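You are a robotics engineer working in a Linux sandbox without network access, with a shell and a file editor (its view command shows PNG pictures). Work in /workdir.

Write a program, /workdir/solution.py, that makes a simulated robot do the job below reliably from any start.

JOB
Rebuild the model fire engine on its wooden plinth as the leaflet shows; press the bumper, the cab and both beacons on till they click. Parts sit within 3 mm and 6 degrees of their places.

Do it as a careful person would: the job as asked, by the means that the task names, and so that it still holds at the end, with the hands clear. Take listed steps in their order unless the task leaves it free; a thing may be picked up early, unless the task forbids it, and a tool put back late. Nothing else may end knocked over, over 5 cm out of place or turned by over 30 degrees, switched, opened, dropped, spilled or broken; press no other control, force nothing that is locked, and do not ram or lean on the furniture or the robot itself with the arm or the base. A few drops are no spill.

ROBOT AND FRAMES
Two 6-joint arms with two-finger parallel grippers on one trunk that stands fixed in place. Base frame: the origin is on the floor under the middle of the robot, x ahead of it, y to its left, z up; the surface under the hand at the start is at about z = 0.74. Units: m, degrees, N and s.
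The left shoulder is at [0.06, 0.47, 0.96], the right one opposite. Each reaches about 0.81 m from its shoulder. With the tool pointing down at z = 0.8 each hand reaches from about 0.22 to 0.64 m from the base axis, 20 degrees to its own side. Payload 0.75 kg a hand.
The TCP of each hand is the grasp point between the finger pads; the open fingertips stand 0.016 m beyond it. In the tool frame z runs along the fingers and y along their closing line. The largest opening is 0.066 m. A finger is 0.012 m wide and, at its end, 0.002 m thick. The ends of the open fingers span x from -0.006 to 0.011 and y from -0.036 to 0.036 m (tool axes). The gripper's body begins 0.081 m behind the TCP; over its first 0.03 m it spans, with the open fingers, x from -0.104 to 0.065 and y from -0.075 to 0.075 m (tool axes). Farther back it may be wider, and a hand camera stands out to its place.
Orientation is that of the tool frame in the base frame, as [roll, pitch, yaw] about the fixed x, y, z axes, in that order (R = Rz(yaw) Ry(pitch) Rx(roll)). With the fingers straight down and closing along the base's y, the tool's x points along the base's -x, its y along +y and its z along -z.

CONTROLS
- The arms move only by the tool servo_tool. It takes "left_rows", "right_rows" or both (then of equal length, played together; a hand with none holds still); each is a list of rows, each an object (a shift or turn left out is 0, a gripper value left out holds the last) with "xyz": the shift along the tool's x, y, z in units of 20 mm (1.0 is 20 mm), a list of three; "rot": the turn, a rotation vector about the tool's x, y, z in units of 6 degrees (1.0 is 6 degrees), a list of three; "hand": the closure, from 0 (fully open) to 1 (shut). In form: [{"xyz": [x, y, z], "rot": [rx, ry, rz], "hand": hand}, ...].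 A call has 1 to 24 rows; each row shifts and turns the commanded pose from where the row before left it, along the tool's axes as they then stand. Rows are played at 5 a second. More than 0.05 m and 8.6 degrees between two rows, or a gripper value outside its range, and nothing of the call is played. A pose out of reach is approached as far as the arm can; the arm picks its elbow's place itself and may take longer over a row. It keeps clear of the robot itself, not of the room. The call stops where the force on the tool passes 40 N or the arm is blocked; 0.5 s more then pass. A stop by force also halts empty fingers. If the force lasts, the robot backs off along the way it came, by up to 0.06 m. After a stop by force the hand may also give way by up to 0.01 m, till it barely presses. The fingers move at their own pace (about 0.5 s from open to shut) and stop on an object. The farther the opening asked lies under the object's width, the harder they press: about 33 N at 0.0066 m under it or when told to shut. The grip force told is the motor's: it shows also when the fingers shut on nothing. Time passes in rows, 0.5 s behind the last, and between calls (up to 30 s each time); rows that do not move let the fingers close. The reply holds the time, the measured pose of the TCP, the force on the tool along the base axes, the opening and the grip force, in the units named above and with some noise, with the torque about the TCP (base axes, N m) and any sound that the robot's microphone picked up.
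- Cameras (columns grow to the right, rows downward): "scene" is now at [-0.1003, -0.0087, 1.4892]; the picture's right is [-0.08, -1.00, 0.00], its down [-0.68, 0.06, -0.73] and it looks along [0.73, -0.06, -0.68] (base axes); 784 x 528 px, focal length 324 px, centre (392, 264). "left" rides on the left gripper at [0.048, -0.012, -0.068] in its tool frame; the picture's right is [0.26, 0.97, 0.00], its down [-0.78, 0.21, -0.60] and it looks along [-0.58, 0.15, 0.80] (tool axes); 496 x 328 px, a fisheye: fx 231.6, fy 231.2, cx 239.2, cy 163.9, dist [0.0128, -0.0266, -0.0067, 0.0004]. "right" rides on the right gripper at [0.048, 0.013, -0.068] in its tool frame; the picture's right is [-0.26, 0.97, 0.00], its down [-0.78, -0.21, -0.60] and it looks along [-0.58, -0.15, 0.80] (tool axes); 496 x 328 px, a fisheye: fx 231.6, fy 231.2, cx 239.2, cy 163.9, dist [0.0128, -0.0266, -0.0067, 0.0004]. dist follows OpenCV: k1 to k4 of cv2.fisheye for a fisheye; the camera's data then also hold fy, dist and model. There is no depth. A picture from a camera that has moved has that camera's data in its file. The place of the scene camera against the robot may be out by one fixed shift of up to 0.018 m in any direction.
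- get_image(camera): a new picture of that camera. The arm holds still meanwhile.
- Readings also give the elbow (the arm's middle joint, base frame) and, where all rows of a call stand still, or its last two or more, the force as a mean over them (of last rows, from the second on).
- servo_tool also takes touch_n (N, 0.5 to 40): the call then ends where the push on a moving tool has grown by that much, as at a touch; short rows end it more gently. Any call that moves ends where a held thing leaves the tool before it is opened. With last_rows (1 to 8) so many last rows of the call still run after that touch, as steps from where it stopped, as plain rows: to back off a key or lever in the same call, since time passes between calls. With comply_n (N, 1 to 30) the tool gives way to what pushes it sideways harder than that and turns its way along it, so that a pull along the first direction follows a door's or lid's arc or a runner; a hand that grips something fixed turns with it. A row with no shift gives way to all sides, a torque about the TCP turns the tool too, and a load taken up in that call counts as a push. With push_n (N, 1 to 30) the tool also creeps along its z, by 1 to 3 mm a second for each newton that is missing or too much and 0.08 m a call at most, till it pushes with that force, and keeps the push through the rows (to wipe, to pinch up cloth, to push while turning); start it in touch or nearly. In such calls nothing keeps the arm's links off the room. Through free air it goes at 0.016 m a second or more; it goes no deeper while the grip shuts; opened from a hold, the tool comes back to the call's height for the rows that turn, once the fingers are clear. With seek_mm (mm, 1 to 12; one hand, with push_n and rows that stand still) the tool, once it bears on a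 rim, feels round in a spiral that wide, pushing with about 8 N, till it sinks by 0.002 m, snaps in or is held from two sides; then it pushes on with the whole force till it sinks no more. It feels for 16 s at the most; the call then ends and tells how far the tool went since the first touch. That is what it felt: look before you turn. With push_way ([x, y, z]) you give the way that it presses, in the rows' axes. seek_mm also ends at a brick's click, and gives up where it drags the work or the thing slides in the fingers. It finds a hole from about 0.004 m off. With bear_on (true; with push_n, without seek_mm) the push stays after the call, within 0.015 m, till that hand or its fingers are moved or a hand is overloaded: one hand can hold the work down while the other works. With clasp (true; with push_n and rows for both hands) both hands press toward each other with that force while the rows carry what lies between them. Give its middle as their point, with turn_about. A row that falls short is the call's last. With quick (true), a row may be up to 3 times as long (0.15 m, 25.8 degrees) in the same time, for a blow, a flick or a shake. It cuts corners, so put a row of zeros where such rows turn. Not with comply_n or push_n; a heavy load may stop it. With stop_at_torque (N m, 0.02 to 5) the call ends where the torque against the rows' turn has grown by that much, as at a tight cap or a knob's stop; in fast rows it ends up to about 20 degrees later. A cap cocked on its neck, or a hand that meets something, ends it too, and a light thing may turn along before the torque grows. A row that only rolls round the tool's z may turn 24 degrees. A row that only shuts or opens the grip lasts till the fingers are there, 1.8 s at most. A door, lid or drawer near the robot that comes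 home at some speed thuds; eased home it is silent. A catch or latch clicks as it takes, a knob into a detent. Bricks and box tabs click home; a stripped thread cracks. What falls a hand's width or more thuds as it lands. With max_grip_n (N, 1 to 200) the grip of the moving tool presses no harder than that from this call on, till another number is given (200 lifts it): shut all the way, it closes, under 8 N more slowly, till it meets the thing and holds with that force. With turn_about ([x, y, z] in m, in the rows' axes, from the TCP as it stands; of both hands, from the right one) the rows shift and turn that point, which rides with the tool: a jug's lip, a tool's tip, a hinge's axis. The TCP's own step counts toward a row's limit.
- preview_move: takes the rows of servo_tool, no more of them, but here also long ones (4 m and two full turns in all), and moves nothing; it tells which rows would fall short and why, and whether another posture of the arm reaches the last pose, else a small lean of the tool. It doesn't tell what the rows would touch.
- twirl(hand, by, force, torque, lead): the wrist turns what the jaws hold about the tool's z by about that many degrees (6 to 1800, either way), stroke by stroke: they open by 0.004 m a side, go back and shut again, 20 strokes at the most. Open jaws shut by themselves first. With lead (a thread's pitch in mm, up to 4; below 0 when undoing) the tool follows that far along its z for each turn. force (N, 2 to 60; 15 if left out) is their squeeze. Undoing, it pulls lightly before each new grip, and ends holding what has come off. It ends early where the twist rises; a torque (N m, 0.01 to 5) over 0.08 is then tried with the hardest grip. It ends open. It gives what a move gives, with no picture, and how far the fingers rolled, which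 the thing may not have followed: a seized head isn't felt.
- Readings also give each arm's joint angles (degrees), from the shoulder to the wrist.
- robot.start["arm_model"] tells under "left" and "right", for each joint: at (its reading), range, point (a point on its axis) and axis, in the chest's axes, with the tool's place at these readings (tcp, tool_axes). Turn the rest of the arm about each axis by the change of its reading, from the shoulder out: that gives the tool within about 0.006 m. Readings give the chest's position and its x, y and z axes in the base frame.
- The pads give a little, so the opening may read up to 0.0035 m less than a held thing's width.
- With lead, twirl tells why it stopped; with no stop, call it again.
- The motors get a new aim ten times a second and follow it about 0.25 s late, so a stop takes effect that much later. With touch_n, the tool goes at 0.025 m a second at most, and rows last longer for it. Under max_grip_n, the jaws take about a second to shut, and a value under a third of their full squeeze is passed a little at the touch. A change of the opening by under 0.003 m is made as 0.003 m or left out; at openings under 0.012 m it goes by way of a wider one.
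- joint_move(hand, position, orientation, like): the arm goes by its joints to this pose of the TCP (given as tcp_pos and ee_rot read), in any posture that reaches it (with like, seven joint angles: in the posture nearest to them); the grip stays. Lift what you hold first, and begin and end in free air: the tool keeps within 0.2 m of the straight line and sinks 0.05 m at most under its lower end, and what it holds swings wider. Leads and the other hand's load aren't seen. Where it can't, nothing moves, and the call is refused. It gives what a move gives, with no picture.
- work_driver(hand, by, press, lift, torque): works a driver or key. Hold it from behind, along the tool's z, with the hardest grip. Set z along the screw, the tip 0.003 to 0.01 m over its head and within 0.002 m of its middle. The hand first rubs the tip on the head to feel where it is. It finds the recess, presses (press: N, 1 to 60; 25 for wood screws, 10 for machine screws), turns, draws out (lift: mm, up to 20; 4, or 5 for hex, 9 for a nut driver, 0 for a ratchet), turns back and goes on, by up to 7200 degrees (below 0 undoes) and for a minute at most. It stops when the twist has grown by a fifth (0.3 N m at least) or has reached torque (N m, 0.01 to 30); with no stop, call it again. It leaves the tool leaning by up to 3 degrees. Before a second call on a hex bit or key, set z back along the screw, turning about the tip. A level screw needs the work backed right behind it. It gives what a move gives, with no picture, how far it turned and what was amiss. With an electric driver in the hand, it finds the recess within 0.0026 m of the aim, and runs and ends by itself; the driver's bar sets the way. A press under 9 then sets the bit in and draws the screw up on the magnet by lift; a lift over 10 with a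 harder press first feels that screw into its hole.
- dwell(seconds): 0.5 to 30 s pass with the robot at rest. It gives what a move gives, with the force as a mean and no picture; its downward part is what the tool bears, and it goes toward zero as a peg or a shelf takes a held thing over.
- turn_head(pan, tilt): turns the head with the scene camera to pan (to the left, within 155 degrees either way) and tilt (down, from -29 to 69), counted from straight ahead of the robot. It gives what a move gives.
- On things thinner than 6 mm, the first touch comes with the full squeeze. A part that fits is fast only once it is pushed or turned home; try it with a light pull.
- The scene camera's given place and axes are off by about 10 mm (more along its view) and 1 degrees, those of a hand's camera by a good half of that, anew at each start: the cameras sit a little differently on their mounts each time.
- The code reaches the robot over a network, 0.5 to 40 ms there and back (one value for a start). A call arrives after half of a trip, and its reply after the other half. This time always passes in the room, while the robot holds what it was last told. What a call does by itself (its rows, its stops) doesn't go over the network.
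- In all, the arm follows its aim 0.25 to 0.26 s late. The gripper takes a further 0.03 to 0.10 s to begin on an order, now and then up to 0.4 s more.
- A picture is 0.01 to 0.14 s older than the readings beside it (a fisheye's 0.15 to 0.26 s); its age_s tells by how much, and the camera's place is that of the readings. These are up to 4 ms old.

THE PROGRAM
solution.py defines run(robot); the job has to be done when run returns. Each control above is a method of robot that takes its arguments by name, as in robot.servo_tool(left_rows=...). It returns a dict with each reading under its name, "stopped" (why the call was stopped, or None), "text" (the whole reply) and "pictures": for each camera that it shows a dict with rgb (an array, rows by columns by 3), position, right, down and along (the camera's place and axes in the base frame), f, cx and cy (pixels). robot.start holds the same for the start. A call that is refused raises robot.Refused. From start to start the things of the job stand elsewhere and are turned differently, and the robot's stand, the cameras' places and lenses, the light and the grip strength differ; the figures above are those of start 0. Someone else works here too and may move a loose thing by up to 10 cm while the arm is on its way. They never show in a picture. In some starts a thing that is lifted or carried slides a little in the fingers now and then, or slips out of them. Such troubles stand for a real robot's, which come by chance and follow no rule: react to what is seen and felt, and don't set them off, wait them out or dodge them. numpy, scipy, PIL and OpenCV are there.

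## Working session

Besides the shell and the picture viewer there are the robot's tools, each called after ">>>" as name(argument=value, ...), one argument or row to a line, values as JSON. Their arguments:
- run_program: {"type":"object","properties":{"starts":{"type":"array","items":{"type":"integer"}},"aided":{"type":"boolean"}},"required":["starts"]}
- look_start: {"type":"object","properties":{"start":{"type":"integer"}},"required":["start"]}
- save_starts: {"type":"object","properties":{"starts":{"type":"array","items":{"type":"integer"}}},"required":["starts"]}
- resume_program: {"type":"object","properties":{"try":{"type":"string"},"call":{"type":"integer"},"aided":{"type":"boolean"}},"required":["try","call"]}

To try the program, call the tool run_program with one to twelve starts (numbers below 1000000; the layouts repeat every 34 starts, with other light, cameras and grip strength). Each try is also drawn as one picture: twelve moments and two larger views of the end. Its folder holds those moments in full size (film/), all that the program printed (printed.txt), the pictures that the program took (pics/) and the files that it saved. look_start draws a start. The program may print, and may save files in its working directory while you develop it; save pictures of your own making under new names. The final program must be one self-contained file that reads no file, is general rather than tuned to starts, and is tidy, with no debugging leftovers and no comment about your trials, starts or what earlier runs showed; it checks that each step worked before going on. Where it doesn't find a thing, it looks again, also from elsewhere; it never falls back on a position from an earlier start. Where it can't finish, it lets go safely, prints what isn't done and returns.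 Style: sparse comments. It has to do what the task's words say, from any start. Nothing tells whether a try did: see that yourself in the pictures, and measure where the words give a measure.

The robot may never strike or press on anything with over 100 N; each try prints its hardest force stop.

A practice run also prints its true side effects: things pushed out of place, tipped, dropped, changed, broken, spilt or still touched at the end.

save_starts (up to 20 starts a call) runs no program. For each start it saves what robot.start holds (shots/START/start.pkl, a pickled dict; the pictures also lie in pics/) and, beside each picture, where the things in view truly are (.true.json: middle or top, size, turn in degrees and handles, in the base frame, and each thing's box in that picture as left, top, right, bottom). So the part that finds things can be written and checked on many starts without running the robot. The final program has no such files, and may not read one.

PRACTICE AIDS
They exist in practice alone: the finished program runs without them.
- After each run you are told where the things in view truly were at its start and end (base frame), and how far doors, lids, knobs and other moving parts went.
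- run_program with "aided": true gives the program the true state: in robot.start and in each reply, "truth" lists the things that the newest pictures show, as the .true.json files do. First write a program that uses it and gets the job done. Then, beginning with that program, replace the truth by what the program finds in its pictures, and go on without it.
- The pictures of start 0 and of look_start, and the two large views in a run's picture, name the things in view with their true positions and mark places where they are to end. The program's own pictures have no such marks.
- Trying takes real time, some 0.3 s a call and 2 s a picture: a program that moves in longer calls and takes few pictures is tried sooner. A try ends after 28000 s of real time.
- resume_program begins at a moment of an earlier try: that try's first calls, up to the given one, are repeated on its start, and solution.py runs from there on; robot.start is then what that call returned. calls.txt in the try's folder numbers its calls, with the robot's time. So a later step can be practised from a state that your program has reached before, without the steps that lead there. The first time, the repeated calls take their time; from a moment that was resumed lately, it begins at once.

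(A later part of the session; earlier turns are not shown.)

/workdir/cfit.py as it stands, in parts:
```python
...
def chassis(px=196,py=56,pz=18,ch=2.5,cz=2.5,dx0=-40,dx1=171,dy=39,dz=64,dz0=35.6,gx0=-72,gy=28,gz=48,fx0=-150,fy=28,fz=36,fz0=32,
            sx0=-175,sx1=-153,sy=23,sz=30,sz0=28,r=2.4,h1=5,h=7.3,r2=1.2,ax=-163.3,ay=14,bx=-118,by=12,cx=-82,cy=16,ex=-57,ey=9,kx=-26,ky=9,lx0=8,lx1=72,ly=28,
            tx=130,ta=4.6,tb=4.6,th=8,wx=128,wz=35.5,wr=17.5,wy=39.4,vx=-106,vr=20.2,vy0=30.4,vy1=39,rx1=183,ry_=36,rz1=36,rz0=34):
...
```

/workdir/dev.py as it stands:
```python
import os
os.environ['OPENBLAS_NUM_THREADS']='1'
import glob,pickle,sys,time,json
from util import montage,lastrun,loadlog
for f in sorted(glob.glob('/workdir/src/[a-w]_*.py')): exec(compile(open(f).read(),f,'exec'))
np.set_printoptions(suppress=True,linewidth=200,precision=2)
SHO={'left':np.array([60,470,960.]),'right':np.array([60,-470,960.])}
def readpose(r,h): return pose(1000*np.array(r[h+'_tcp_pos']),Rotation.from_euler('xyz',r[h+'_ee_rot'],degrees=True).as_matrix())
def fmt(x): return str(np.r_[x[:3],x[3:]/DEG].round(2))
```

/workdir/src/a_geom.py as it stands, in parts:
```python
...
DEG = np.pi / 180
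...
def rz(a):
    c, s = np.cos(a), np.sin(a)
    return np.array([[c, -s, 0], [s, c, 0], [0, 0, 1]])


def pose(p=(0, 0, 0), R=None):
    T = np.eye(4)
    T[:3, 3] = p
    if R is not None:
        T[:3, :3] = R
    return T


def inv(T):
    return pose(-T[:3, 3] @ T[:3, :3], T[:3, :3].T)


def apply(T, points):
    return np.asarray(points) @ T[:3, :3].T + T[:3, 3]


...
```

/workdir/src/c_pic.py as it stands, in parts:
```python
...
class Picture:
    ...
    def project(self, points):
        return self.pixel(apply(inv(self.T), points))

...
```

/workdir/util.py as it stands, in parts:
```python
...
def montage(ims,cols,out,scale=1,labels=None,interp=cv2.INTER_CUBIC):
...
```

```bash
cd /workdir; cat cfit.py pfit.py ffit.py; sed -n 1,40p ortho.py; cat mfit.py prep.py
```

```text
from ortho import *
import inspect
def defaults(f): return {k:p.default for k,p in inspect.signature(f).parameters.items()}
def pin(x,y,z,r,h1,h,r2): return lathe(CREAM,(x,y,z),((r,0),(r,h1),(r2,h)),sides=12)
def chassis(px=196,py=56,pz=18,ch=2.5,cz=2.5,dx0=-40,dx1=171,dy=39,dz=64,dz0=35.6,gx0=-72,gy=28,gz=48,fx0=-150,fy=28,fz=36,fz0=32,
            sx0=-175,sx1=-153,sy=23,sz=30,sz0=28,r=2.4,h1=5,h=7.3,r2=1.2,ax=-163.3,ay=14,bx=-118,by=12,cx=-82,cy=16,ex=-57,ey=9,kx=-26,ky=9,lx0=8,lx1=72,ly=28,
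            tx=130,ta=4.6,tb=4.6,th=8,wx=128,wz=35.5,wr=17.5,wy=39.4,vx=-106,vr=20.2,vy0=30.4,vy1=39,rx1=183,ry_=36,rz1=36,rz0=34):
    S=[(WOOD,np.array([[x,s*y,z] for x0,x1,y,z in((-px,px,py,0),(-px,px,py,pz-cz),(-px+ch,px-ch,py-ch,pz)) for x in (x0,x1) for s in(-1,1)],float)),
       block(RED,(dx0,dx1),dy,(dz0,dz),GREY),block(GREY,(gx0,dx0+1),gy,(fz0,gz)),block(BLACK,(fx0,gx0+1),fy,(fz0,fz)),block(BLACK,(sx0,sx1),sy,(sz0,sz)),
       block(CREAM,(tx-ta,tx+ta),tb,(dz,dz+th)),block(GREY,(dx1-1,rx1),ry_,(rz0,rz1))]
    for s in (-1,1):
        S+=[pin(x,s*y,z,r,h1,h,r2) for x,y,z in ((ax,ay,sz),(bx,by,fz),(cx,cy,fz),(ex,ey,gz),(kx,ky,dz),(lx0,ly,dz),(lx1,ly,dz))]
        S+=[lathe(BLACK,(wx,0,wz),((wr,s*28),(wr,s*wy)),1,24),lathe(BLACK,(vx,0,wz),((wr,s*vy0),(wr,s*vy1+.01)),1,24)]
        a=np.linspace(0.1,np.pi-.1,12)
        S+=[(RED,np.array([[vx+vr*np.cos(t),s*y,wz+vr*np.sin(t)] for t in a for y in (vy0-.1,vy1-.1)]))]
    return S
def groups_of(name,runs,tag=None,dist=260,prior=spread(1,1),cos=.6):
    G={}
    for run in runs:
        for v in views(run):
            if name not in v['truth'] or not v['share'] or (tag and not v['tag'].startswith(tag)): continue
            t=v['truth'][name]; T=tpose(v,name); loc=apply(inv(v['T']),T[:3,3])
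            if np.linalg.norm(loc)>dist or loc[2]<cos*np.linalg.norm(loc): continue
            pr=prior.copy()
            if t['tilt']==0: pr[2,2]=1e3; pr[3,3]=pr[4,4]=1e7; T[2,3]=0 if T[2,3]>-4 else -8
            G.setdefault((run,str(t['centre']),t['yaw']),dict(T=T,prior=pr,pics=[],v=[],tilt=t['tilt']))
            g=G[(run,str(t['centre']),t['yaw'])]; g['pics'].append((getpic(v),np.eye(4))); g['v'].append(v)
    return list(G.values())
if __name__=='__main__':
    G=groups_of('fire engine chassis',R7,dist=280,cos=.2,prior=spread(2,2))
    for g in G: g['pics']=[p for p,v in zip(g['pics'],g['v']) if 'chassis' in v['tag'] or v['i']%3==0]
    print([len(g['pics']) for g in G])
    P=defaults(chassis); P=mfit(chassis,P,[k for k in P if k not in('px0',)],G,reaches=(6,4,3,2,2),sig=2,most=900)
    for g in G: print(fmt(offset(g['T'],g['T0'])))
    pickle.dump((P,[g['T'] for g in G]),open('v/chassis.pkl','wb'))
    S=Shape(chassis(**P),.7); ims=[]
    for g in G:
        for pic,_ in g['pics']:
            if apply(inv(g['T']),pic.T[:3,3])[2]>130: ims.append(wire(pic,S,g['T'],sc=2)[:520,60:-60])
    montage([ims[i][:400] for i in thinned(len(ims),6)[[0,2,3,1]]],2,'v/a.png')
from cfit import *
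from o3 import pack
def bumper(x0=-11.5,xe=-7,x1=11.5,y=38.3,z=10,px=7,py=10,qx=1,qy=31,sx=1,sy=-31,sa=2.3,sh=6.5,c0=-6,c1=1,cy=21,r=2.2,h=7):
    return [prism(CHROME,((x0,0.01),(xe,y),(x1,y)),(0,z)),block(CREAM,(c0,c1),cy,(z-1,z+.2)),block(CREAM,(sx-sa,sx+sa),(sy-sa,sy+sa),(z,z+sh))]+[pin(a,b,z,r,h-2.3,h,r-1.2) for a,b in((px,py),(px,-py),(qx,qy))]
def panel(x0=-4,x1=4,y=20,z=19,ly=13,lz=11,lw=6,lh=3.2,gy=5,g0=3,g1=17):
    return [block(RED,(x0,x1),y,(0,z),CHROME),block(CHROME,(x0-.3,x0+1),gy,(g0,g1))]+[block(CHROME,(x0-.5,x0+1),(s*ly-lw,s*ly+lw),(lz-lh,lz+lh)) for s in(-1,1)]
def siren(b0=-6,b1=6,by=6,bz=8,cz=13.5,r=5.3,x0=-6.5,x1=2,x2=5.5,r2=3.5,x3=7.5,lr=4.8,lx=-7.5):
    return [block(CHROME,(b0,b1),by,(0,bz)),lathe(CHROME,(0,0,cz),((r,x0),(r,x1),(r2,x2),(1,x3)),0),lathe(RED,(0,0,cz),((lr-1,lx),(lr,x0+.1)),0)]
def bell(r0=6.5,z0=1.5,r1=5.3,z1=4,z2=11,r3=3,z3=14,k=1.2,z4=17):
    return [lathe(BRASS,(0,0,0),((r0,0),(r0,z0),(r1,z1))),lathe(BRASS,(0,0,0),((r1,z1-1),(r1,z2),(r3,z3))),lathe(BRASS,(0,0,0),((k,z3-1),(k,z4)),sides=8)]
def beacon(r0=5.7,z1=9.5,r2=4.7,z2=12.2,r3=2.5,z3=13.8,z0=2,rb=6):
    return [lathe(AMBER,(0,0,0),((r0,z0),(r0,z1),(r2,z2),(r3,z3))),lathe(CHROME,(0,0,0),((rb,0),(rb,z0)))]
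def interior(x0=-21.5,d1=-16,dy=21,dz=25,fz=2,s0=-5,s1=19,sy=22,sz=12,b0=16,b1=21.5,by=22,bz=32,wx=-9,wy=-11,wz=27,wr=7,wa=.4):
    return [block(BLACK,(x0,d1),dy,(0,dz)),block(BLACK,(x0+.01,s0+1),dy-.01,(0,fz)),block(SEAT,(s0,s1),sy,(0,sz)),block(SEAT,(b0,b1),by,(sz-1,bz)),
       (CREAM,apply(pose((wx,wy,wz),ry(wa)),lathe(0,(0,0,0),((wr,-.6),(wr,.6)))[1]))]
def cab(x0=-37.5,x1=37,y=29,c=9,z1=27,t0=-34,z=53,px=-11,py=16,h=7,r=2.4,w0=28,w1=48,a0=-28,a1=-4,b0=1,b1=24,ry_=16,r0=33,r1=45,fy=21):
    def ring(x0,z): return [(x,s*b,z) for x,b in ((x0,y-c),(x0+c*.134,y-c*.5),(x0+c*.5,y-c*.134),(x0+c,y),(x1,y)) for s in(-1,1)]
    return [(RED,np.array(ring(x0,0)+ring(x0,z1)+ring(t0,z))),block(GLASS,(a0,a1),y+.1,(w0,w1)),block(GLASS,(b0,b1),y+.1,(w0,w1)),block(GLASS,(x1-1,x1+.1),ry_,(r0,r1)),
        (GLASS,np.array([(x0+(t0-x0)*(w-z1)/(z-z1)+d,s*fy,w) for w in (w0,w1) for d in (-.1,1) for s in (-1,1)])),block(YELLOW,(-30,x1-.1),y+.2,(19,21.5))]+[pin(px,s*py,z,r,h-2.3,h,r-1.2) for s in(-1,1)]
def cradle(x=6,y=16,z=38,iy=9,iz=26):
    return [block(RED,x,y,(0,iz)),block(RED,x,(iy,y),(0,z)),block(RED,x,(-y,-iy),(0,z))]
def cover(x=13,y=16,z=26,lx=9,l0=10,l1=20):
    return [block(GREY,x,y,(0,z))]+[block(BLACK,lx,y+.1,(h-.6,h+.6)) for h in (l0+.6,(l0+l1)/2,l1-.6)]
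def ladder(x=52,y1=7.5,y0=5.3,z0=9,z1=14,f=32,fx=5,fy=5,fz=9,pitch=7.8,rz_=12,rr=.9):
    return [block(YELLOW,x,(s*y0,s*y1),(z0,z1)) for s in(-1,1)]+[block(RED,(s*f-fx,s*f+fx),fy,(0,fz)) for s in(-1,1)]+[block(YELLOW,(k*pitch-rr,k*pitch+rr),y0+.5,(rz_-rr,rz_+rr)) for k in range(-6,7)]
def locker(x=45,y=8,z=14,lx=22,lw=2.3,l0=7,l1=11):
    return [block(GREY,x,y,(0,z))]+[block(BLACK,(s*lx-lw,s*lx+lw),y+.1,(l0,l1)) for s in(-1,1)]
def turret(r=24,z0=6,bx=0,by=0,a=10.5,b=10.5,z1=25,px=0,py=0,pr=3,h=8):
    return [lathe(GREY,(0,0,0),((r,0),(r,z0)),sides=32),block(RED,(bx-a,bx+a),(by-b,by+b),(z0-1,z1)),pin(px,py,z1,pr,h-2.5,h,pr-1.4)]
def mboom(x=97,y=8,z=14,p0=-85,p1=42,r=2.4,h=7,d=85,dz=6.5,dr=5.3,l0=-60,l1=67,m0=1.5,m1=12):
    return [block(WHITE,x,y,(0,z)),lathe(RED,(d,0,dz),((dr,-y-.4),(dr,y+.4)),1),block(BLACK,(l0,l1),y+.1,(m0,m1))]+[pin(p,0,z,r,h-2.3,h,r-1.2) for p in(p0,p1)]
def bboom(x0=-114,x1=83,y=7,z=11,x2=114,py=11,pz=3,px=100,pa=3,ph=7,d=-106,dz=5.5,dr=4.8,l0=-87,l1=73,m0=1.5,m1=9.5):
    return [block(WHITE,(x0,x1),y,(0,z)),block(WHITE,(x1-.5,x2),py,(0,pz)),block(CREAM,(px-pa,px+pa),pa,(pz-1,pz+ph)),lathe(BLACK,(d,0,dz),((dr,-y-.4),(dr,y+.4)),1),block(BLACK,(l0,l1),y+.1,(m0,m1))]
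def basket(x=12,y=18,z=25.5,t=2,f=9,z0=24):
    return [block(RED,x-.1,y-.1,(0,f))]+[b for s in(-1,1) for p,zz,e in((RED,(0,z0),0),(WHITE,(z0,z),.1)) for b in (block(p,(s*(x-t-e),s*(x+e)),y+e,zz),block(p,x+e,(s*(y-t-e),s*(y+e)),zz))]
M={'front bumper':(bumper,('x1',)),'headlight panel':(panel,('x1',)),'siren':(siren,('lx',)),'brass bell':(bell,()),'amber beacon 0':(beacon,()),'cab interior':(interior,('x0',)),'fire engine cab':(cab,('x0',)),
 'boom cradle':(cradle,()),'engine cover':(cover,()),'yellow ladder':(ladder,()),'tool locker':(locker,()),'boom turret':(turret,()),'main boom':(mboom,()),'basket boom':(bboom,('x0',)),'rescue basket':(basket,())}
def crop(pic,S,T,size=240):
    uv=pic.project(apply(T,S.corners)); c=(uv.min(0)+uv.max(0))/2; half=max(np.ptp(uv,axis=0).max()/2+5,22); half=min(half,110)
    sc=size/2/half; im=wire(pic,S,T,sc=sc); c=(c+.5)*sc
    return cv2.getRectSubPix(im,(size,size),(float(int(c[0]))+.5,float(int(c[1]))+.5))[::-1,::-1].copy()
if __name__=='__main__':
    ims=[]; RES=pickle.load(open('v/parts.pkl','rb')) if os.path.exists('v/parts.pkl') else {}
    for name,(f,fixed) in M.items():
        if sys.argv[1:] and f.__name__ not in sys.argv[1:]: continue
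        G=groups_of(name,R7,dist=200 if f.__name__ in('cab','bell','bumper') or 'boom' in f.__name__ else 150,prior=spread(4,3),cos=.55 if 'boom' in f.__name__ else .75)
        if f is beacon: G+=groups_of('amber beacon 1',R7,dist=150,prior=spread(4,3),cos=.75)
        G=[g for g in G if g['pics']]; P=defaults(f)
        print(f.__name__,[(len(g['pics']),g['tilt']) for g in G],end=' ')
        if f is bumper:
            for g in G: g['T']=g['T']@pose([-4.3,-1,0]); g['prior'][2,2]=1;g['prior'][3,3]=g['prior'][4,4]=1e3
        mfit(f,P,[],G,reaches=(9,6,4) if f is not bumper else (4,3),most=200)
        P=mfit(f,P,[k for k in P if k not in fixed],G,reaches=(5,4,3,2,2),sig=1.5,most=300)
        RES[name]=(P,[(g['T'],[(v['run'],v['i']) for v in g['v']]) for g in G])
        S=Shape(f(**P),.5); c=[(p,g['T']) for g in G for (p,_),v in zip(g['pics'],g['v']) if v['tag'].startswith(name[:12]) or f is bell]
        ims+=[crop(c[i][0],S,c[i][1]) for i in thinned(len(c),4 if not sys.argv[1:] else 8)]
    pickle.dump(RES,open('v/parts.pkl','wb'))
    pack(ims)
from mfit import *
def finger(x0=-2.5,x1=7.5,s0=1,s1=3,z0=17.5,X0=-14,X1=19,S0=6.5,S1=20,z1=-36,S2=6.5):
    return [(0,np.array([[x0,s0,z0],[x1,s0,z0],[x0,s1,z0],[x1,s1,z0],[X0,S0,z1],[X1,S0,z1],[X0,S1,z1],[X1,S1,z1]]))]
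groups=[]
for run in ('008_start2','008_start8','008_start9'):
    V=pickle.load(open('runs/%s/views.pkl'%run,'rb'))
    for h in ('left','right'):
        vs=[v for v in V if v['h']==h and (v['tag'].startswith('fing') and v['width']>15 or v['tag']=='cal')][:8]
        g=dict(T=inv(vs[0]['mount']),prior=spread(.7,.7),pics=[],name=run+h)
        for v in vs:
            pic=Picture(v['data']); pic.T=np.eye(4)
            for side in (1,-1): g['pics'].append((pic,pose([0,side*v['width']/2,0],np.diag([1,side,1]))))
        groups.append(g)
import inspect
P={k:p.default for k,p in inspect.signature(finger).parameters.items()}
keep=lambda e:(e[:,2]>-25)
P=mfit(finger,P,['x0','x1','s0','s1','z0','X0','X1','S0','S1'],groups,reaches=(14,10,8,6,4,3,2,2),keep=keep,sig=5)
for g in groups: print(g['name'],fmt(offset(inv(g['T']),inv(g['T0']))))
S=Shape(finger(**P),.5); ims=[]
for g,k in ((groups[3],0),(groups[3],2),(groups[1],3),(groups[4],1)):
    im=None
    for pic,X in g['pics'][2*k:2*k+2]: im=wire(pic,S,g['T']@X,sc=2,im=im,gam=.5)
    ims.append(im[120:560])
montage(ims,2,'v/a.png')
from mfit import *
FING=[(0,np.array([[x,s,16] for x in(-1.1,8.9) for s in (0,1.7)]+[[x,s,-36] for x in (-19.6,18.9) for s in (5,25)])),
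      (0,np.array([[x,s,z] for x,z in ((18.9,-36),(31,-45),(36,-54),(36,-75),(-33,-75),(-19.6,-36)) for s in (5-(z+36)*.09,27)]))]
_V={}
def views(run):
    if run not in _V: _V[run]=pickle.load(open('/workdir/runs/%s/views.pkl'%run,'rb'))
    return _V[run]
def getpic(v):
    if 'pic' not in v:
        pic=Picture(v['data']); pic.T=v['T']; tool=pic.T@inv(v['mount'])
        for side in (1,-1): pic.free&=~grown(pic.covered(FING,tool@pose([0,side*v['width']/2,0],np.diag([1,side,1]))),5)
        v['pic']=pic
    return v['pic']
def tpose(v,name):
    t=v['truth'][name]; return inv(v['B'])@pose([*np.array(t['centre'][:2])*1000,t['foot_top_z'][0]*1000],rz(t['yaw']*DEG))
def rect(pic,T,plane,off,ra,rb,sc,tick=10):
    a=np.arange(ra[0],ra[1],1/sc); b=np.arange(rb[1],rb[0],-1/sc); A,Bb=np.meshgrid(a,b); O=np.full_like(A,off)
    P=np.stack({'z':(A,Bb,O),'y':(A,O,Bb),'x':(O,A,Bb)}[plane],2)
    uv=pic.project(apply(T,P)).astype(np.float32)
    im=cv2.remap(pic.rgb,uv,None,cv2.INTER_CUBIC); im=(255*np.clip(im/255*1.15,0,1)**.7).astype(np.uint8)
    for x in np.arange(-300,300,tick):
        if ra[0]<=x<ra[1]: u=int((x-ra[0])*sc); cv2.line(im,(u,0),(u,6),(0,255,255)); x%(2*tick) or cv2.putText(im,str(x),(u-8,17),0,.35,(0,255,255))
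        if rb[0]<x<=rb[1]: u=int((rb[1]-x)*sc); cv2.line(im,(0,u),(6,u),(0,255,255)); x%(2*tick) or cv2.putText(im,str(x),(7,u+4),0,.35,(0,255,255))
    return im
def best(runs,name,at,normal,n=1,only=None):
    out=[]
    for run in runs:
        for v in views(run):
            if name not in v['truth'] or (only and not v['tag'].startswith(only)): continue
            T=tpose(v,name); p=apply(T,at); d=v['T'][:3,3]-p
            pic=Picture.__new__(Picture); loc=apply(inv(v['T']),p)
            if loc[2]<.75*np.linalg.norm(loc) or not getpic(v).shows(getpic(v).project(p)): continue
            out.append((max(unit(d)@T[:3,:3]@normal,0)/np.linalg.norm(d)**2,v,T))
    out.sort(key=lambda o:-o[0]); return [(getpic(v),T,v) for _,v,T in out[:n]]
R7=['007_start17','007_start23']
from dev import *
def wire(pic,shape,T,sc=3,box=None,gam=.7,col=(0,255,255),im=None,most=3000):
    if im is None:
        im=(255*np.clip(pic.rgb/255*1.15,0,1)**gam).astype(np.uint8)
        im=cv2.resize(im,None,fx=sc,fy=sc,interpolation=cv2.INTER_CUBIC)
    e,_=shape.outline(inv(T)[:3]@np.r_[pic.T[:3,3],1],most)
    uv=pic.project(apply(T,e[:,:3])); uv=uv[pic.shows(uv)]
    for u in np.rint((uv+.5)*sc-.5).astype(int):
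        if 0<=u[0]<im.shape[1] and 0<=u[1]<im.shape[0]: im[u[1],u[0]]=col
    return im
def dpoints(build,P,free,e):
    base=build(**P); out=[]
    for k in free:
        Q=dict(P); Q[k]+=0.01; new=build(**Q)
        D=[(np.asarray(n[1])-np.asarray(b[1]))*100 for n,b in zip(new,base)]
        off=np.cumsum([0]+[len(d) for d in D]); D=np.vstack(D); o=off[e[:,13].astype(int)]
        out.append(D[o+e[:,14].astype(int)]*(1-e[:,16:17])+D[o+e[:,15].astype(int)]*e[:,16:17])
    return np.stack(out,2) if out else np.zeros((len(e),3,0))
def mfit(build,P,free,groups,reaches=(5,4,3,2,2),sig=2.0,most=500,keep=None):
    """groups: list of dict(T=, prior=, pics=[(pic, extra)]) ; pose of shape = T@extra"""
    P=dict(P); P0=dict(P); n=len(free); N=n+6*len(groups)
    for g in groups: g.setdefault('T0',g['T'])
    for reach in reaches:
        S=Shape(build(**P)); Js=[];Ps=[];Ss=[]
        for gi,g in enumerate(groups):
            for pic,X in g['pics']:
                T=g['T']@X
                e,_=S.outline(apply(np.linalg.inv(T),pic.T[:3,3]),most)
                if keep: e=e[keep(e)]
                if len(e)<3: continue
                pts=apply(T,e[:,:3]); ok,sl,pl,st=edge_hits(pic,pts,e[:,3:6]@T[:3,:3].T,reach)
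                J=np.zeros((len(e),N)); J[:,:n]=np.einsum('ij,ijk->ik',sl@T[:3,:3],dpoints(build,P,free,e))
                J[:,n+6*gi:n+6*gi+6]=np.c_[sl,np.cross(pts-g['T'][:3,3],sl)]
                Js.append(J[ok]);Ps.append(pl[ok]);Ss.append(st[ok])
        prior=np.zeros((N,N)); prior[:n,:n]=np.eye(n)/sig**2; pull=np.r_[[P0[k]-P[k] for k in free],np.zeros(N-n)]
        for gi,g in enumerate(groups):
            s=slice(n+6*gi,n+6*gi+6); prior[s,s]=g['prior']; pull[s]=offset(g['T0'],g['T'])
        x,info,sup=solve_edges(np.vstack(Js),np.vstack(Ps),np.vstack(Ss),prior,pull,np.geomspace(reach*.6,max(.6,reach*.25),5))
        for k,d in zip(free,x): P[k]+=d
        for gi,g in enumerate(groups): g['T']=nudge(g['T'],x[n+6*gi:n+6*gi+6])
    sd=np.sqrt(np.diag(np.linalg.inv(info+prior)))
    print(', '.join('%s=%.1f'%(k,P[k])+('?' if s>.15 else '') for k,s in zip(free,sd)),'support %.2f'%sup.mean())
    return P
from dev import *
def prep(run,verbose=False):
    L=loadlog(run); TT=[t for e in L for t in e.get('truth') or []]
    B=[t for t in TT if 'board' in t['name']]
    ch=[t for t in TT if 'chassis' in t['name']][0]
    if B: B=pose([*np.array(B[0]['centre'][:2])*1000,748],rz((B[0]['yaw']+90)*DEG))
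    else: B=pose([ch['centre'][0]*1000-72,ch['centre'][1]*1000,748],rz((ch['yaw']+90)*DEG))
    out=[]; cal={}; truth={}
    for i,e in enumerate(L):
        if 'time' in e: last=e
        for t in e.get('truth') or []:
            k=t['name']
            if 'beacon' in k:
                ks=[n for n in truth if 'beacon' in n and np.hypot(*(np.array(truth[n]['centre'])-t['centre'])[:2])<0.005]
                k=ks[0] if ks else 'amber beacon %d'%sum('beacon' in n for n in truth)
            truth[k]=t
        if e['tag']=='start': continue
        for h,d in e['pictures'].items():
            if h=='scene': continue
            pic=Picture(d); Tr=readpose(last,h)
            if h not in cal: cal[h]=Calibration(SHO[h],inv(readpose(L[0],h))@Picture(L[0]['pictures'][h]).told,inv(B))
            c=cal[h]; q=inverse(SHO[h],Tr)[0]; T0=c.camera(q); C=c.doubt(q); r=sight_grid(pic,T0,C); share=float(r is not None)
            if r: c.learn(q,*r)
            if verbose and (not r or np.diag(C)[:3].max()>6.25): print(i,h[0],e['tag'][:16].ljust(16),np.diag(C)[:3].max()**.5//1,fmt(offset(r[0],T0)) if r else None)
            out.append(dict(run=run,i=i,h=h,tag=e['tag'],data=d,T=c.camera(q),share=share,q=q,width=last[h+'_gripper_width']*1000,truth=dict(truth),B=B,Tr=Tr))
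    for o in out: o['mount']=nudge(cal[o['h']].mount,cal[o['h']].x[12:18]); o['mount0']=cal[o['h']].mount
    for h,c in cal.items(): print(run,h,'off',c.x[:6]/DEG,'flex',c.x[7:11]/DEG,'mount',fmt(c.x[12:18]),'stand',fmt(c.x[18:24]),'n',c.sightings,sum(o['h']==h for o in out))
    pickle.dump(out,open(run+'/views.pkl','wb'))
if __name__=='__main__':
    for r in sys.argv[2:]: prep(r,sys.argv[1]=='v')
```

```bash
cd /workdir; ls v start0/pics runs runs/007_start17 | head -80; python3 -c "
import pickle,json
P=pickle.load(open('v/parts.pkl','rb'))
for k,(p,_) in P.items(): print(k,{a:round(float(b),1) for a,b in p.items()})
print({a:round(float(b),1) for a,b in pickle.load(open('v/chassis.pkl','rb'))[0].items()})
for t in json.load(open('shots/0/pics/000_scene.true.json')): print(t)
" | cut -c1-420
```

```text
runs:
003_start5
004_start0
005_start0
006_start21
007_start17
007_start23
008_start2
008_start8
008_start9
009_start17
009_start2
009_start8
010_start2
011_start2

runs/007_start17:
calls.txt
film
film.png
grid.pkl
log.pkl
pics
printed.txt
solution.py
views.pkl

start0/pics:
000_left.json
000_left.png
000_right.json
000_right.png
000_scene.json
000_scene.png

v:
a.png
b.png
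c.png
chassis.pkl
o.txt
parts.pkl
front bumper {'x0': -11.1, 'xe': -8.3, 'x1': 11.5, 'y': 38.1, 'z': 10.9, 'px': 6.3, 'py': 9.1, 'qx': 0.8, 'qy': 30.2, 'sx': 0.7, 'sy': -30.2, 'sa': 1.8, 'sh': 5.7, 'c0': -5.6, 'c1': 0.9, 'cy': 21.1, 'r': 2.1, 'h': 6.4}
headlight panel {'x0': -4.2, 'x1': 4.0, 'y': 19.7, 'z': 19.7, 'ly': 13.3, 'lz': 11.9, 'lw': 6.4, 'lh': 3.7, 'gy': 5.0, 'g0': 3.9, 'g1': 16.4}
siren {'b0': -5.2, 'b1': 6.4, 'by': 5.8, 'bz': 7.1, 'cz': 13.3, 'r': 5.8, 'x0': -6.1, 'x1': -0.1, 'x2': 6.1, 'r2': 3.3, 'x3': 7.6, 'lr': 5.0, 'lx': -7.5}
brass bell {'r0': 6.4, 'z0': 1.9, 'r1': 5.4, 'z1': 4.3, 'z2': 9.8, 'r3': 4.0, 'z3': 13.4, 'k': 1.5, 'z4': 16.7}
amber beacon 0 {'r0': 5.6, 'z1': 10.3, 'r2': 4.5, 'z2': 12.6, 'r3': 2.7, 'z3': 13.9, 'z0': 3.5, 'rb': 5.9}
cab interior {'x0': -21.5, 'd1': -16.2, 'dy': 20.6, 'dz': 24.4, 'fz': 3.9, 's0': -5.1, 's1': 18.2, 'sy': 21.8, 'sz': 12.5, 'b0': 15.2, 'b1': 21.1, 'by': 21.6, 'bz': 33.6, 'wx': -10.7, 'wy': -11.1, 'wz': 26.2, 'wr': 6.2, 'wa': 0.8}
fire engine cab {'x0': -37.5, 'x1': 36.6, 'y': 28.7, 'c': 8.1, 'z1': 24.7, 't0': -34.0, 'z': 53.7, 'px': -9.8, 'py': 16.1, 'h': 6.7, 'r': 2.3, 'w0': 23.5, 'w1': 50.2, 'a0': -27.5, 'a1': -4.7, 'b0': 1.1, 'b1': 24.5, 'ry_': 17.5, 'r0': 32.4, 'r1': 46.9, 'fy': 23.2}
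boom cradle {'x': 5.9, 'y': 15.8, 'z': 37.9, 'iy': 8.7, 'iz': 25.6}
engine cover {'x': 12.9, 'y': 16.0, 'z': 25.9, 'lx': 8.9, 'l0': 7.9, 'l1': 20.5}
yellow ladder {'x': 51.8, 'y1': 7.5, 'y0': 5.4, 'z0': 8.8, 'z1': 14.0, 'f': 31.9, 'fx': 5.5, 'fy': 6.5, 'fz': 7.3, 'pitch': 8.1, 'rz_': 11.1, 'rr': 0.8}
tool locker {'x': 45.1, 'y': 7.9, 'z': 13.8, 'lx': 22.2, 'lw': 2.6, 'l0': 7.5, 'l1': 10.8}
boom turret {'r': 24.0, 'z0': 7.3, 'bx': 0.0, 'by': -0.0, 'a': 10.7, 'b': 10.5, 'z1': 25.6, 'px': -0.0, 'py': 0.0, 'pr': 3.1, 'h': 7.6}
main boom {'x': 97.2, 'y': 7.9, 'z': 13.7, 'p0': -85.3, 'p1': 42.7, 'r': 2.5, 'h': 7.4, 'd': 85.3, 'dz': 6.5, 'dr': 5.6, 'l0': -59.3, 'l1': 67.2, 'm0': 1.3, 'm1': 13.6}
basket boom {'x0': -114.0, 'x1': 84.7, 'y': 6.9, 'z': 11.8, 'x2': 114.8, 'py': 10.9, 'pz': 2.8, 'px': 100.9, 'pa': 3.2, 'ph': 6.8, 'd': -106.2, 'dz': 5.8, 'dr': 5.2, 'l0': -88.1, 'l1': 74.8, 'm0': 1.5, 'm1': 11.7}
rescue basket {'x': 11.9, 'y': 18.0, 'z': 26.1, 't': 1.8, 'f': 9.0, 'z0': 25.9}
{'px': 196.0, 'py': 55.1, 'pz': 18.4, 'ch': 2.2, 'cz': 2.0, 'dx0': -40.5, 'dx1': 170.9, 'dy': 38.7, 'dz': 63.9, 'dz0': 35.4, 'gx0': -72.2, 'gy': 28.1, 'gz': 48.3, 'fx0': -150.2, 'fy': 28.1, 'fz': 36.0, 'fz0': 32.3, 'sx0': -172.5, 'sx1': -152.6, 'sy': 24.1, 'sz': 31.0, 'sz0': 27.2, 'r': 2.5, 'h1': 5.0, 'h': 7.3, 'r2': 1.3, 'ax': -163.6, 'ay': 14.1, 'bx': -118.3, 'by': 12.1, 'cx': -82.1, 'cy': 16.1, 'ex': -57.2, 'ey': 
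time_s
things
```

View /workdir/start0/pics/000_scene.png

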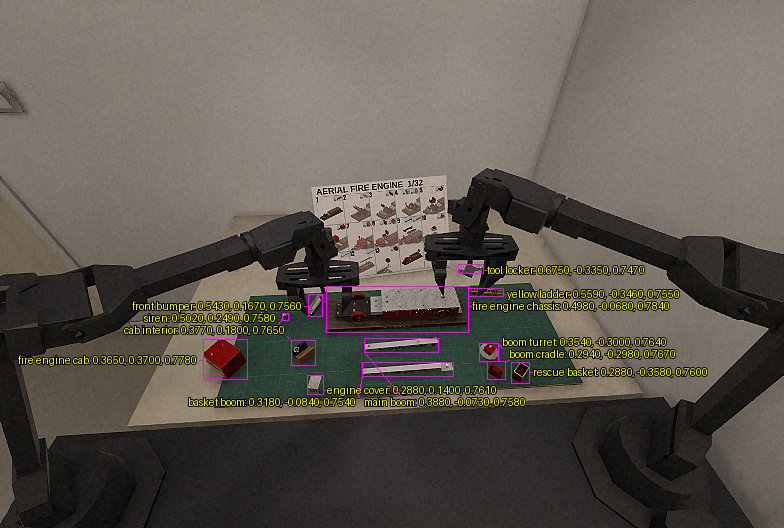

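```bash
cd /workdir; python3 -c "
import json
for t in json.load(open('shots/0/pics/000_scene.true.json'))['things'][:30:4]: print(t)
" | cut -c1-330
cat > lay.py <<'E'
from dev import *
def truth_of(s):
    out={}
    for c in ('scene','left','right'):
        for t in json.load(open('shots/%d/pics/000_%s.true.json'%(s,c)))['things']:
            k=t['name']
            if 'beacon' in k:
                ks=[n for n in out if 'beacon' in n and np.hypot(*(np.array(out[n]['centre'])-t['centre'])[:2])<0.005]
                k=ks[0] if ks else 'amber beacon %d'%sum('beacon' in n for n in out)
            out[k]=t
    return out
if __name__=='__main__':
    names=set()
    for s in range(34):
        T=truth_of(s); names|=set(T)
        f=lambda n:[(np.round(np.array(t['centre'])*1000).astype(int).tolist(),t['yaw']) for k,t in T.items() if n in k]
        print(s,len(T),f('board'),f('chassis'),f('leaflet'))
    print(names)
E
python3 lay.py
```

```text
{'name': 'fire engine chassis', 'centre': [0.498, -0.068, 0.784], 'size': [0.392, 0.112, 0.072], 'yaw': -90.0, 'tilt': 0, 'foot_top_z': [0.748, 0.82], 'box': [326, 286, 468, 332]}
{'name': 'cab interior', 'centre': [0.377, 0.18, 0.765], 'size': [0.043, 0.044, 0.034], 'yaw': -137.0, 'tilt': 0, 'foot_top_z': [0.748, 0.782], 'box': [291, 340, 315, 365]}
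{'name': 'boom cradle', 'centre': [0.294, -0.298, 0.767], 'size': [0.012, 0.032, 0.038], 'yaw': -36.0, 'tilt': 0, 'foot_top_z': [0.748, 0.786], 'box': [487, 361, 505, 379]}
{'name': 'rescue basket', 'centre': [0.288, -0.358, 0.76], 'size': [0.024, 0.036, 0.025], 'yaw': -136.0, 'tilt': 0, 'foot_top_z': [0.748, 0.773], 'box': [511, 362, 529, 383]}
0 16 [] [([498, -68, 784], -90.0)] []
1 16 [] [([590, -62, 784], -90.0)] []
2 16 [] [([511, -47, 784], -90.0)] []
3 16 [] [([454, -76, 784], -92.0)] []
4 16 [] [([509, -100, 784], -91.0)] []
5 16 [] [([520, -43, 784], 92.0)] []
6 16 [] [([511, -47, 784], -90.0)] []
7 16 [] [([494, -66, 784], -89.0)] []
8 16 [] [([505, -54, 784], -91.0)] []
9 16 [([489, -47, 744], -90.0)] [([561, -47, 784], -90.0)] []
10 16 [] [([461, -97, 784], -90.0)] []
11 16 [] [([507, -70, 784], -91.0)] []
12 16 [] [([498, -38, 784], -90.0)] []
13 16 [] [([512, -39, 784], -91.0)] []
14 16 [] [([507, -36, 784], -91.0)] []
15 16 [] [([498, -39, 784], -89.0)] []
16 16 [] [([501, -61, 784], -91.0)] []
17 16 [] [([496, -51, 784], -91.0)] []
18 16 [] [([490, -66, 784], -89.0)] []
19 16 [] [([461, -81, 784], -90.0)] []
20 16 [] [([507, -35, 784], -91.0)] []
21 16 [] [([461, -97, 784], -90.0)] []
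22 16 [] [([495, -54, 784], -89.0)] []
23 16 [] [([501, -94, 784], -91.0)] []
24 16 [] [([511, -47, 784], -90.0)] []
25 16 [] [([504, -144, 784], -91.0)] []
26 16 [] [([493, -48, 784], -89.0)] []
27 16 [] [([511, -47, 784], -90.0)] []
28 16 [] [([550, -140, 784], -91.0)] []
29 16 [([439, -47, 744], -90.0)] [([511, -47, 784], -90.0)] []
30 16 [] [([511, -47, 784], -90.0)] []
31 16 [([439, -47, 744], -90.0)] [([511, -47, 784], -90.0)] []
32 16 [] [([520, -41, 784], -89.0)] []
33 16 [] [([511, -47, 784], -90.0)] []
{'siren', 'headlight panel', 'fire engine chassis', 'amber beacon 0', 'amber beacon 1', 'fire engine cab', 'tool locker', 'main boom', 'boom turret', 'rescue basket', 'green work board', 'front bumper', 'brass bell', 'basket boom', 'engine cover', 'cab interior', 'boom cradle', 'yellow ladder'}
```

```bash
cd /workdir; cat > t2.py <<'E'
from dev import *
ims=[]
for s in (1,3,5,9,10,17,25,28,13):
    d=pickle.load(open('shots/%d/start.pkl'%s,'rb'))['pictures']['scene']; p=Picture(d)
    c=p.project(np.array([520,-60,800.])); im=(255*np.clip(p.rgb/255*1.2,0,1)**.8).astype(np.uint8)
    ims.append(cv2.getRectSubPix(im,(500,290),(float(c[0]),float(c[1])-5)))
montage(ims,3,'v/a.png',scale=1.3,labels=(1,3,5,9,10,17,25,28,13))
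E
python3 t2.py
```

```text
(no output)
```

View /workdir/v/a.png

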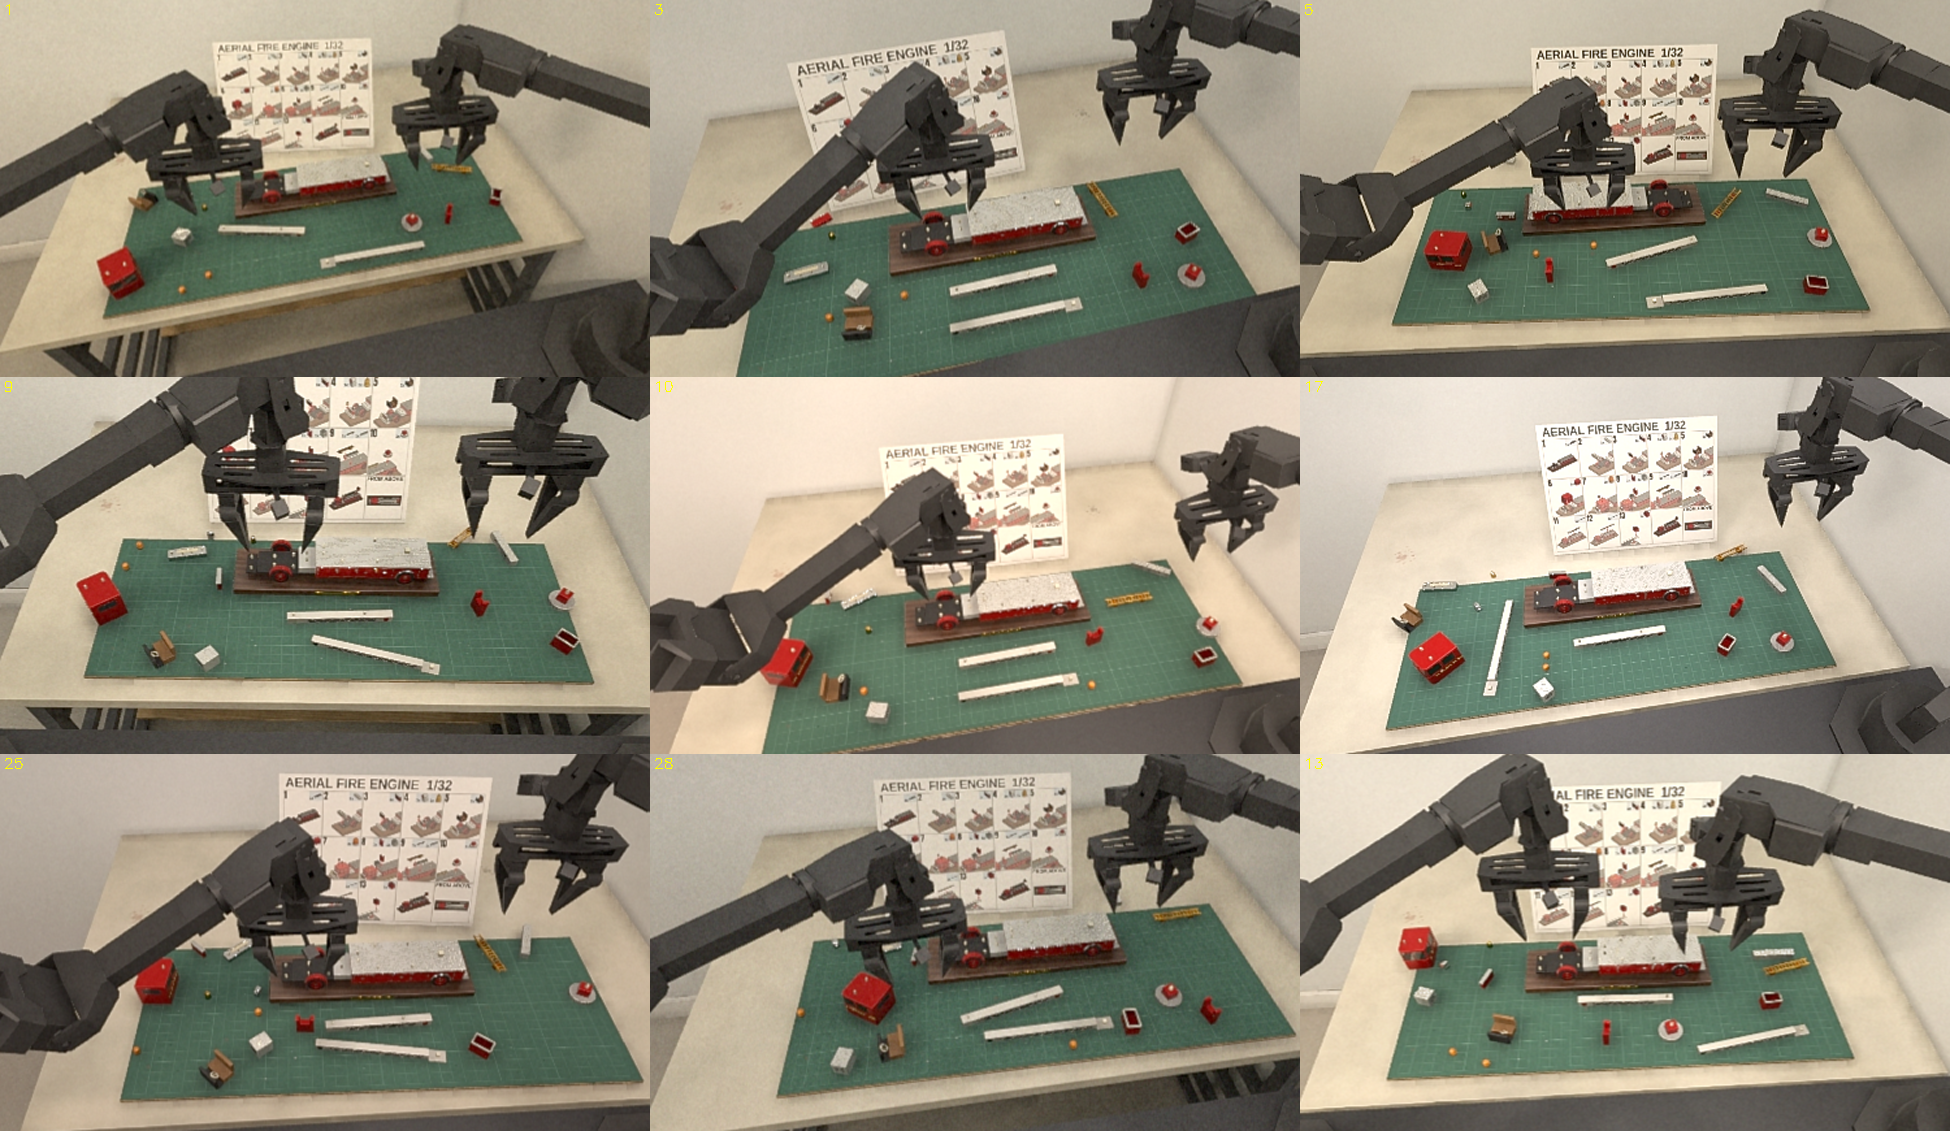

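```bash
cd /workdir; cat > t2.py <<'E'
from lay import *
from scipy.optimize import least_squares
D={17:((1300,377),[(1536,426),(1717,416),(1715,540),(1554,555)]),25:((0,754),[(279,773),(492,778),(472,926)]),10:((650,377),[(879,448),(1064,434),(1067,557)]),1:((0,0),[(211,42),(371,38),(373,148)]),3:((650,0),[(788,63),(1004,31),(1027,168)]),5:((1300,0),[(1531,48),(1718,44),(1711,173)])}
for s,(o,cs) in D.items():
    p=Picture(pickle.load(open('shots/%d/start.pkl'%s,'rb'))['pictures']['scene']); c=p.project(np.array([520,-60,800.]))-[0,5]
    uv=(np.array(cs)-o+.5)/1.3-.5-[249.5,144.5]+c; ch=truth_of(s)['fire engine chassis']; B=pose([ch['centre'][0]*1000-72,ch['centre'][1]*1000,748],rz(((ch['yaw']+180)%180-90)*DEG))
    def pts(x): return np.array([[x[0]+x[3]*np.sin(x[4]),x[1]+x[2],x[3]*np.cos(x[4])],[x[0]+x[3]*np.sin(x[4]),x[1]-x[2],x[3]*np.cos(x[4])],[x[0],x[1]-x[2],0],[x[0],x[1]+x[2],0]])-[0,0,4]
    r=least_squares(lambda x:(p.project(apply(B,pts(x)))[:len(uv)]-uv).ravel(),[250,0,200,280,.3]); print(s,r.x,r.fun.std())
P=[]
for s in range(34):
    T=truth_of(s); ch=T['fire engine chassis']; B=pose([ch['centre'][0]*1000-72,ch['centre'][1]*1000,748],rz(((ch['yaw']+180)%180-90)*DEG))
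    for k,t in T.items():
        if 'board' not in k and 'chassis' not in k: P.append((s,k,apply(inv(B),np.array(t['centre'])*1000),t['tilt']))
X=np.array([p[2] for p in P]); print(X.min(0),X.max(0))
print([(s,k[:8],x[:2].round().astype(int).tolist()) for s,k,x,t in P if x[0]>195 or abs(x[1])>432 or x[0]<-160])
print(sum(t>2 for *_,t in P),len(P))
E
python3 t2.py
```

```text
17 [227.64 -52.82 203.98 293.28   0.46] 1.3685884591303716
25 [190.8  -40.64 200.81 305.41   0.43] 2.2002505186178327
10 [191.16   6.19 197.7  290.94   0.44] 0.525106809082338
1 [200.04  26.12 185.33 326.87   0.18] 2.2854365754764823
3 [247.29 144.49 250.12 333.26   1.06] 2.499557726504553
5 [179.31 -35.84 201.22 294.71   0.47] 0.2840054815804715
[-166.64 -439.     -4.  ] [325.36 462.    30.  ]
[(0, 'headligh', [250, 327]), (0, 'tool loc', [249, -267]), (0, 'fire eng', [-61, 438]), (1, 'headligh', [219, 311]), (2, 'headligh', [272, 223]), (3, 'fire eng', [77, 454]), (4, 'tool loc', [296, -262]), (4, 'yellow l', [211, -227]), (4, 'fire eng', [-74, 439]), (5, 'front bu', [276, 266]), (6, 'headligh', [272, 336]), (7, 'headligh', [284, 271]), (7, 'siren', [325, 361]), (8, 'headligh', [240, 300]), (8, 'cab inte', [130, 452]), (8, 'engine c', [-54, 449]), (8, 'yellow l', [223, -334]), (9, 'fire eng', [-16, 433]), (10, 'boom tur', [-40, -435]), (11, 'fire eng', [-31, 460]), (12, 'yellow l', [283, -306]), (13, 'fire eng', [133, 434]), (16, 'front bu', [199, 339]), (16, 'amber be', [132, 439]), (17, 'cab inte', [69, 441]), (18, 'headligh', [208, 296]), (19, 'siren', [279, 220]), (21, 'brass be', [201, 308]), (21, 'siren', [274, 311]), (21, 'amber be', [49, 452]), (22, 'brass be', [209, 297]), (22, 'tool loc', [234, -287]), (23, 'cab inte', [-64, 448]), (23, 'front bu', [257, 302]), (24, 'headligh', [200, 282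]), (24, 'front bu', [201, 332]), (27, 'siren', [249, 258]), (27, 'cab inte', [-51, 449]), (28, 'tool loc', [240, -229]), (29, 'headligh', [205, 275]), (29, 'rescue b', [-35, -439]), (29, 'fire eng', [130, 455]), (30, 'fire eng', [-46, 435]), (32, 'engine c', [-167, 22]), (32, 'fire eng', [-55, 437]), (33, 'fire eng', [-45, 462])]
29 507
```

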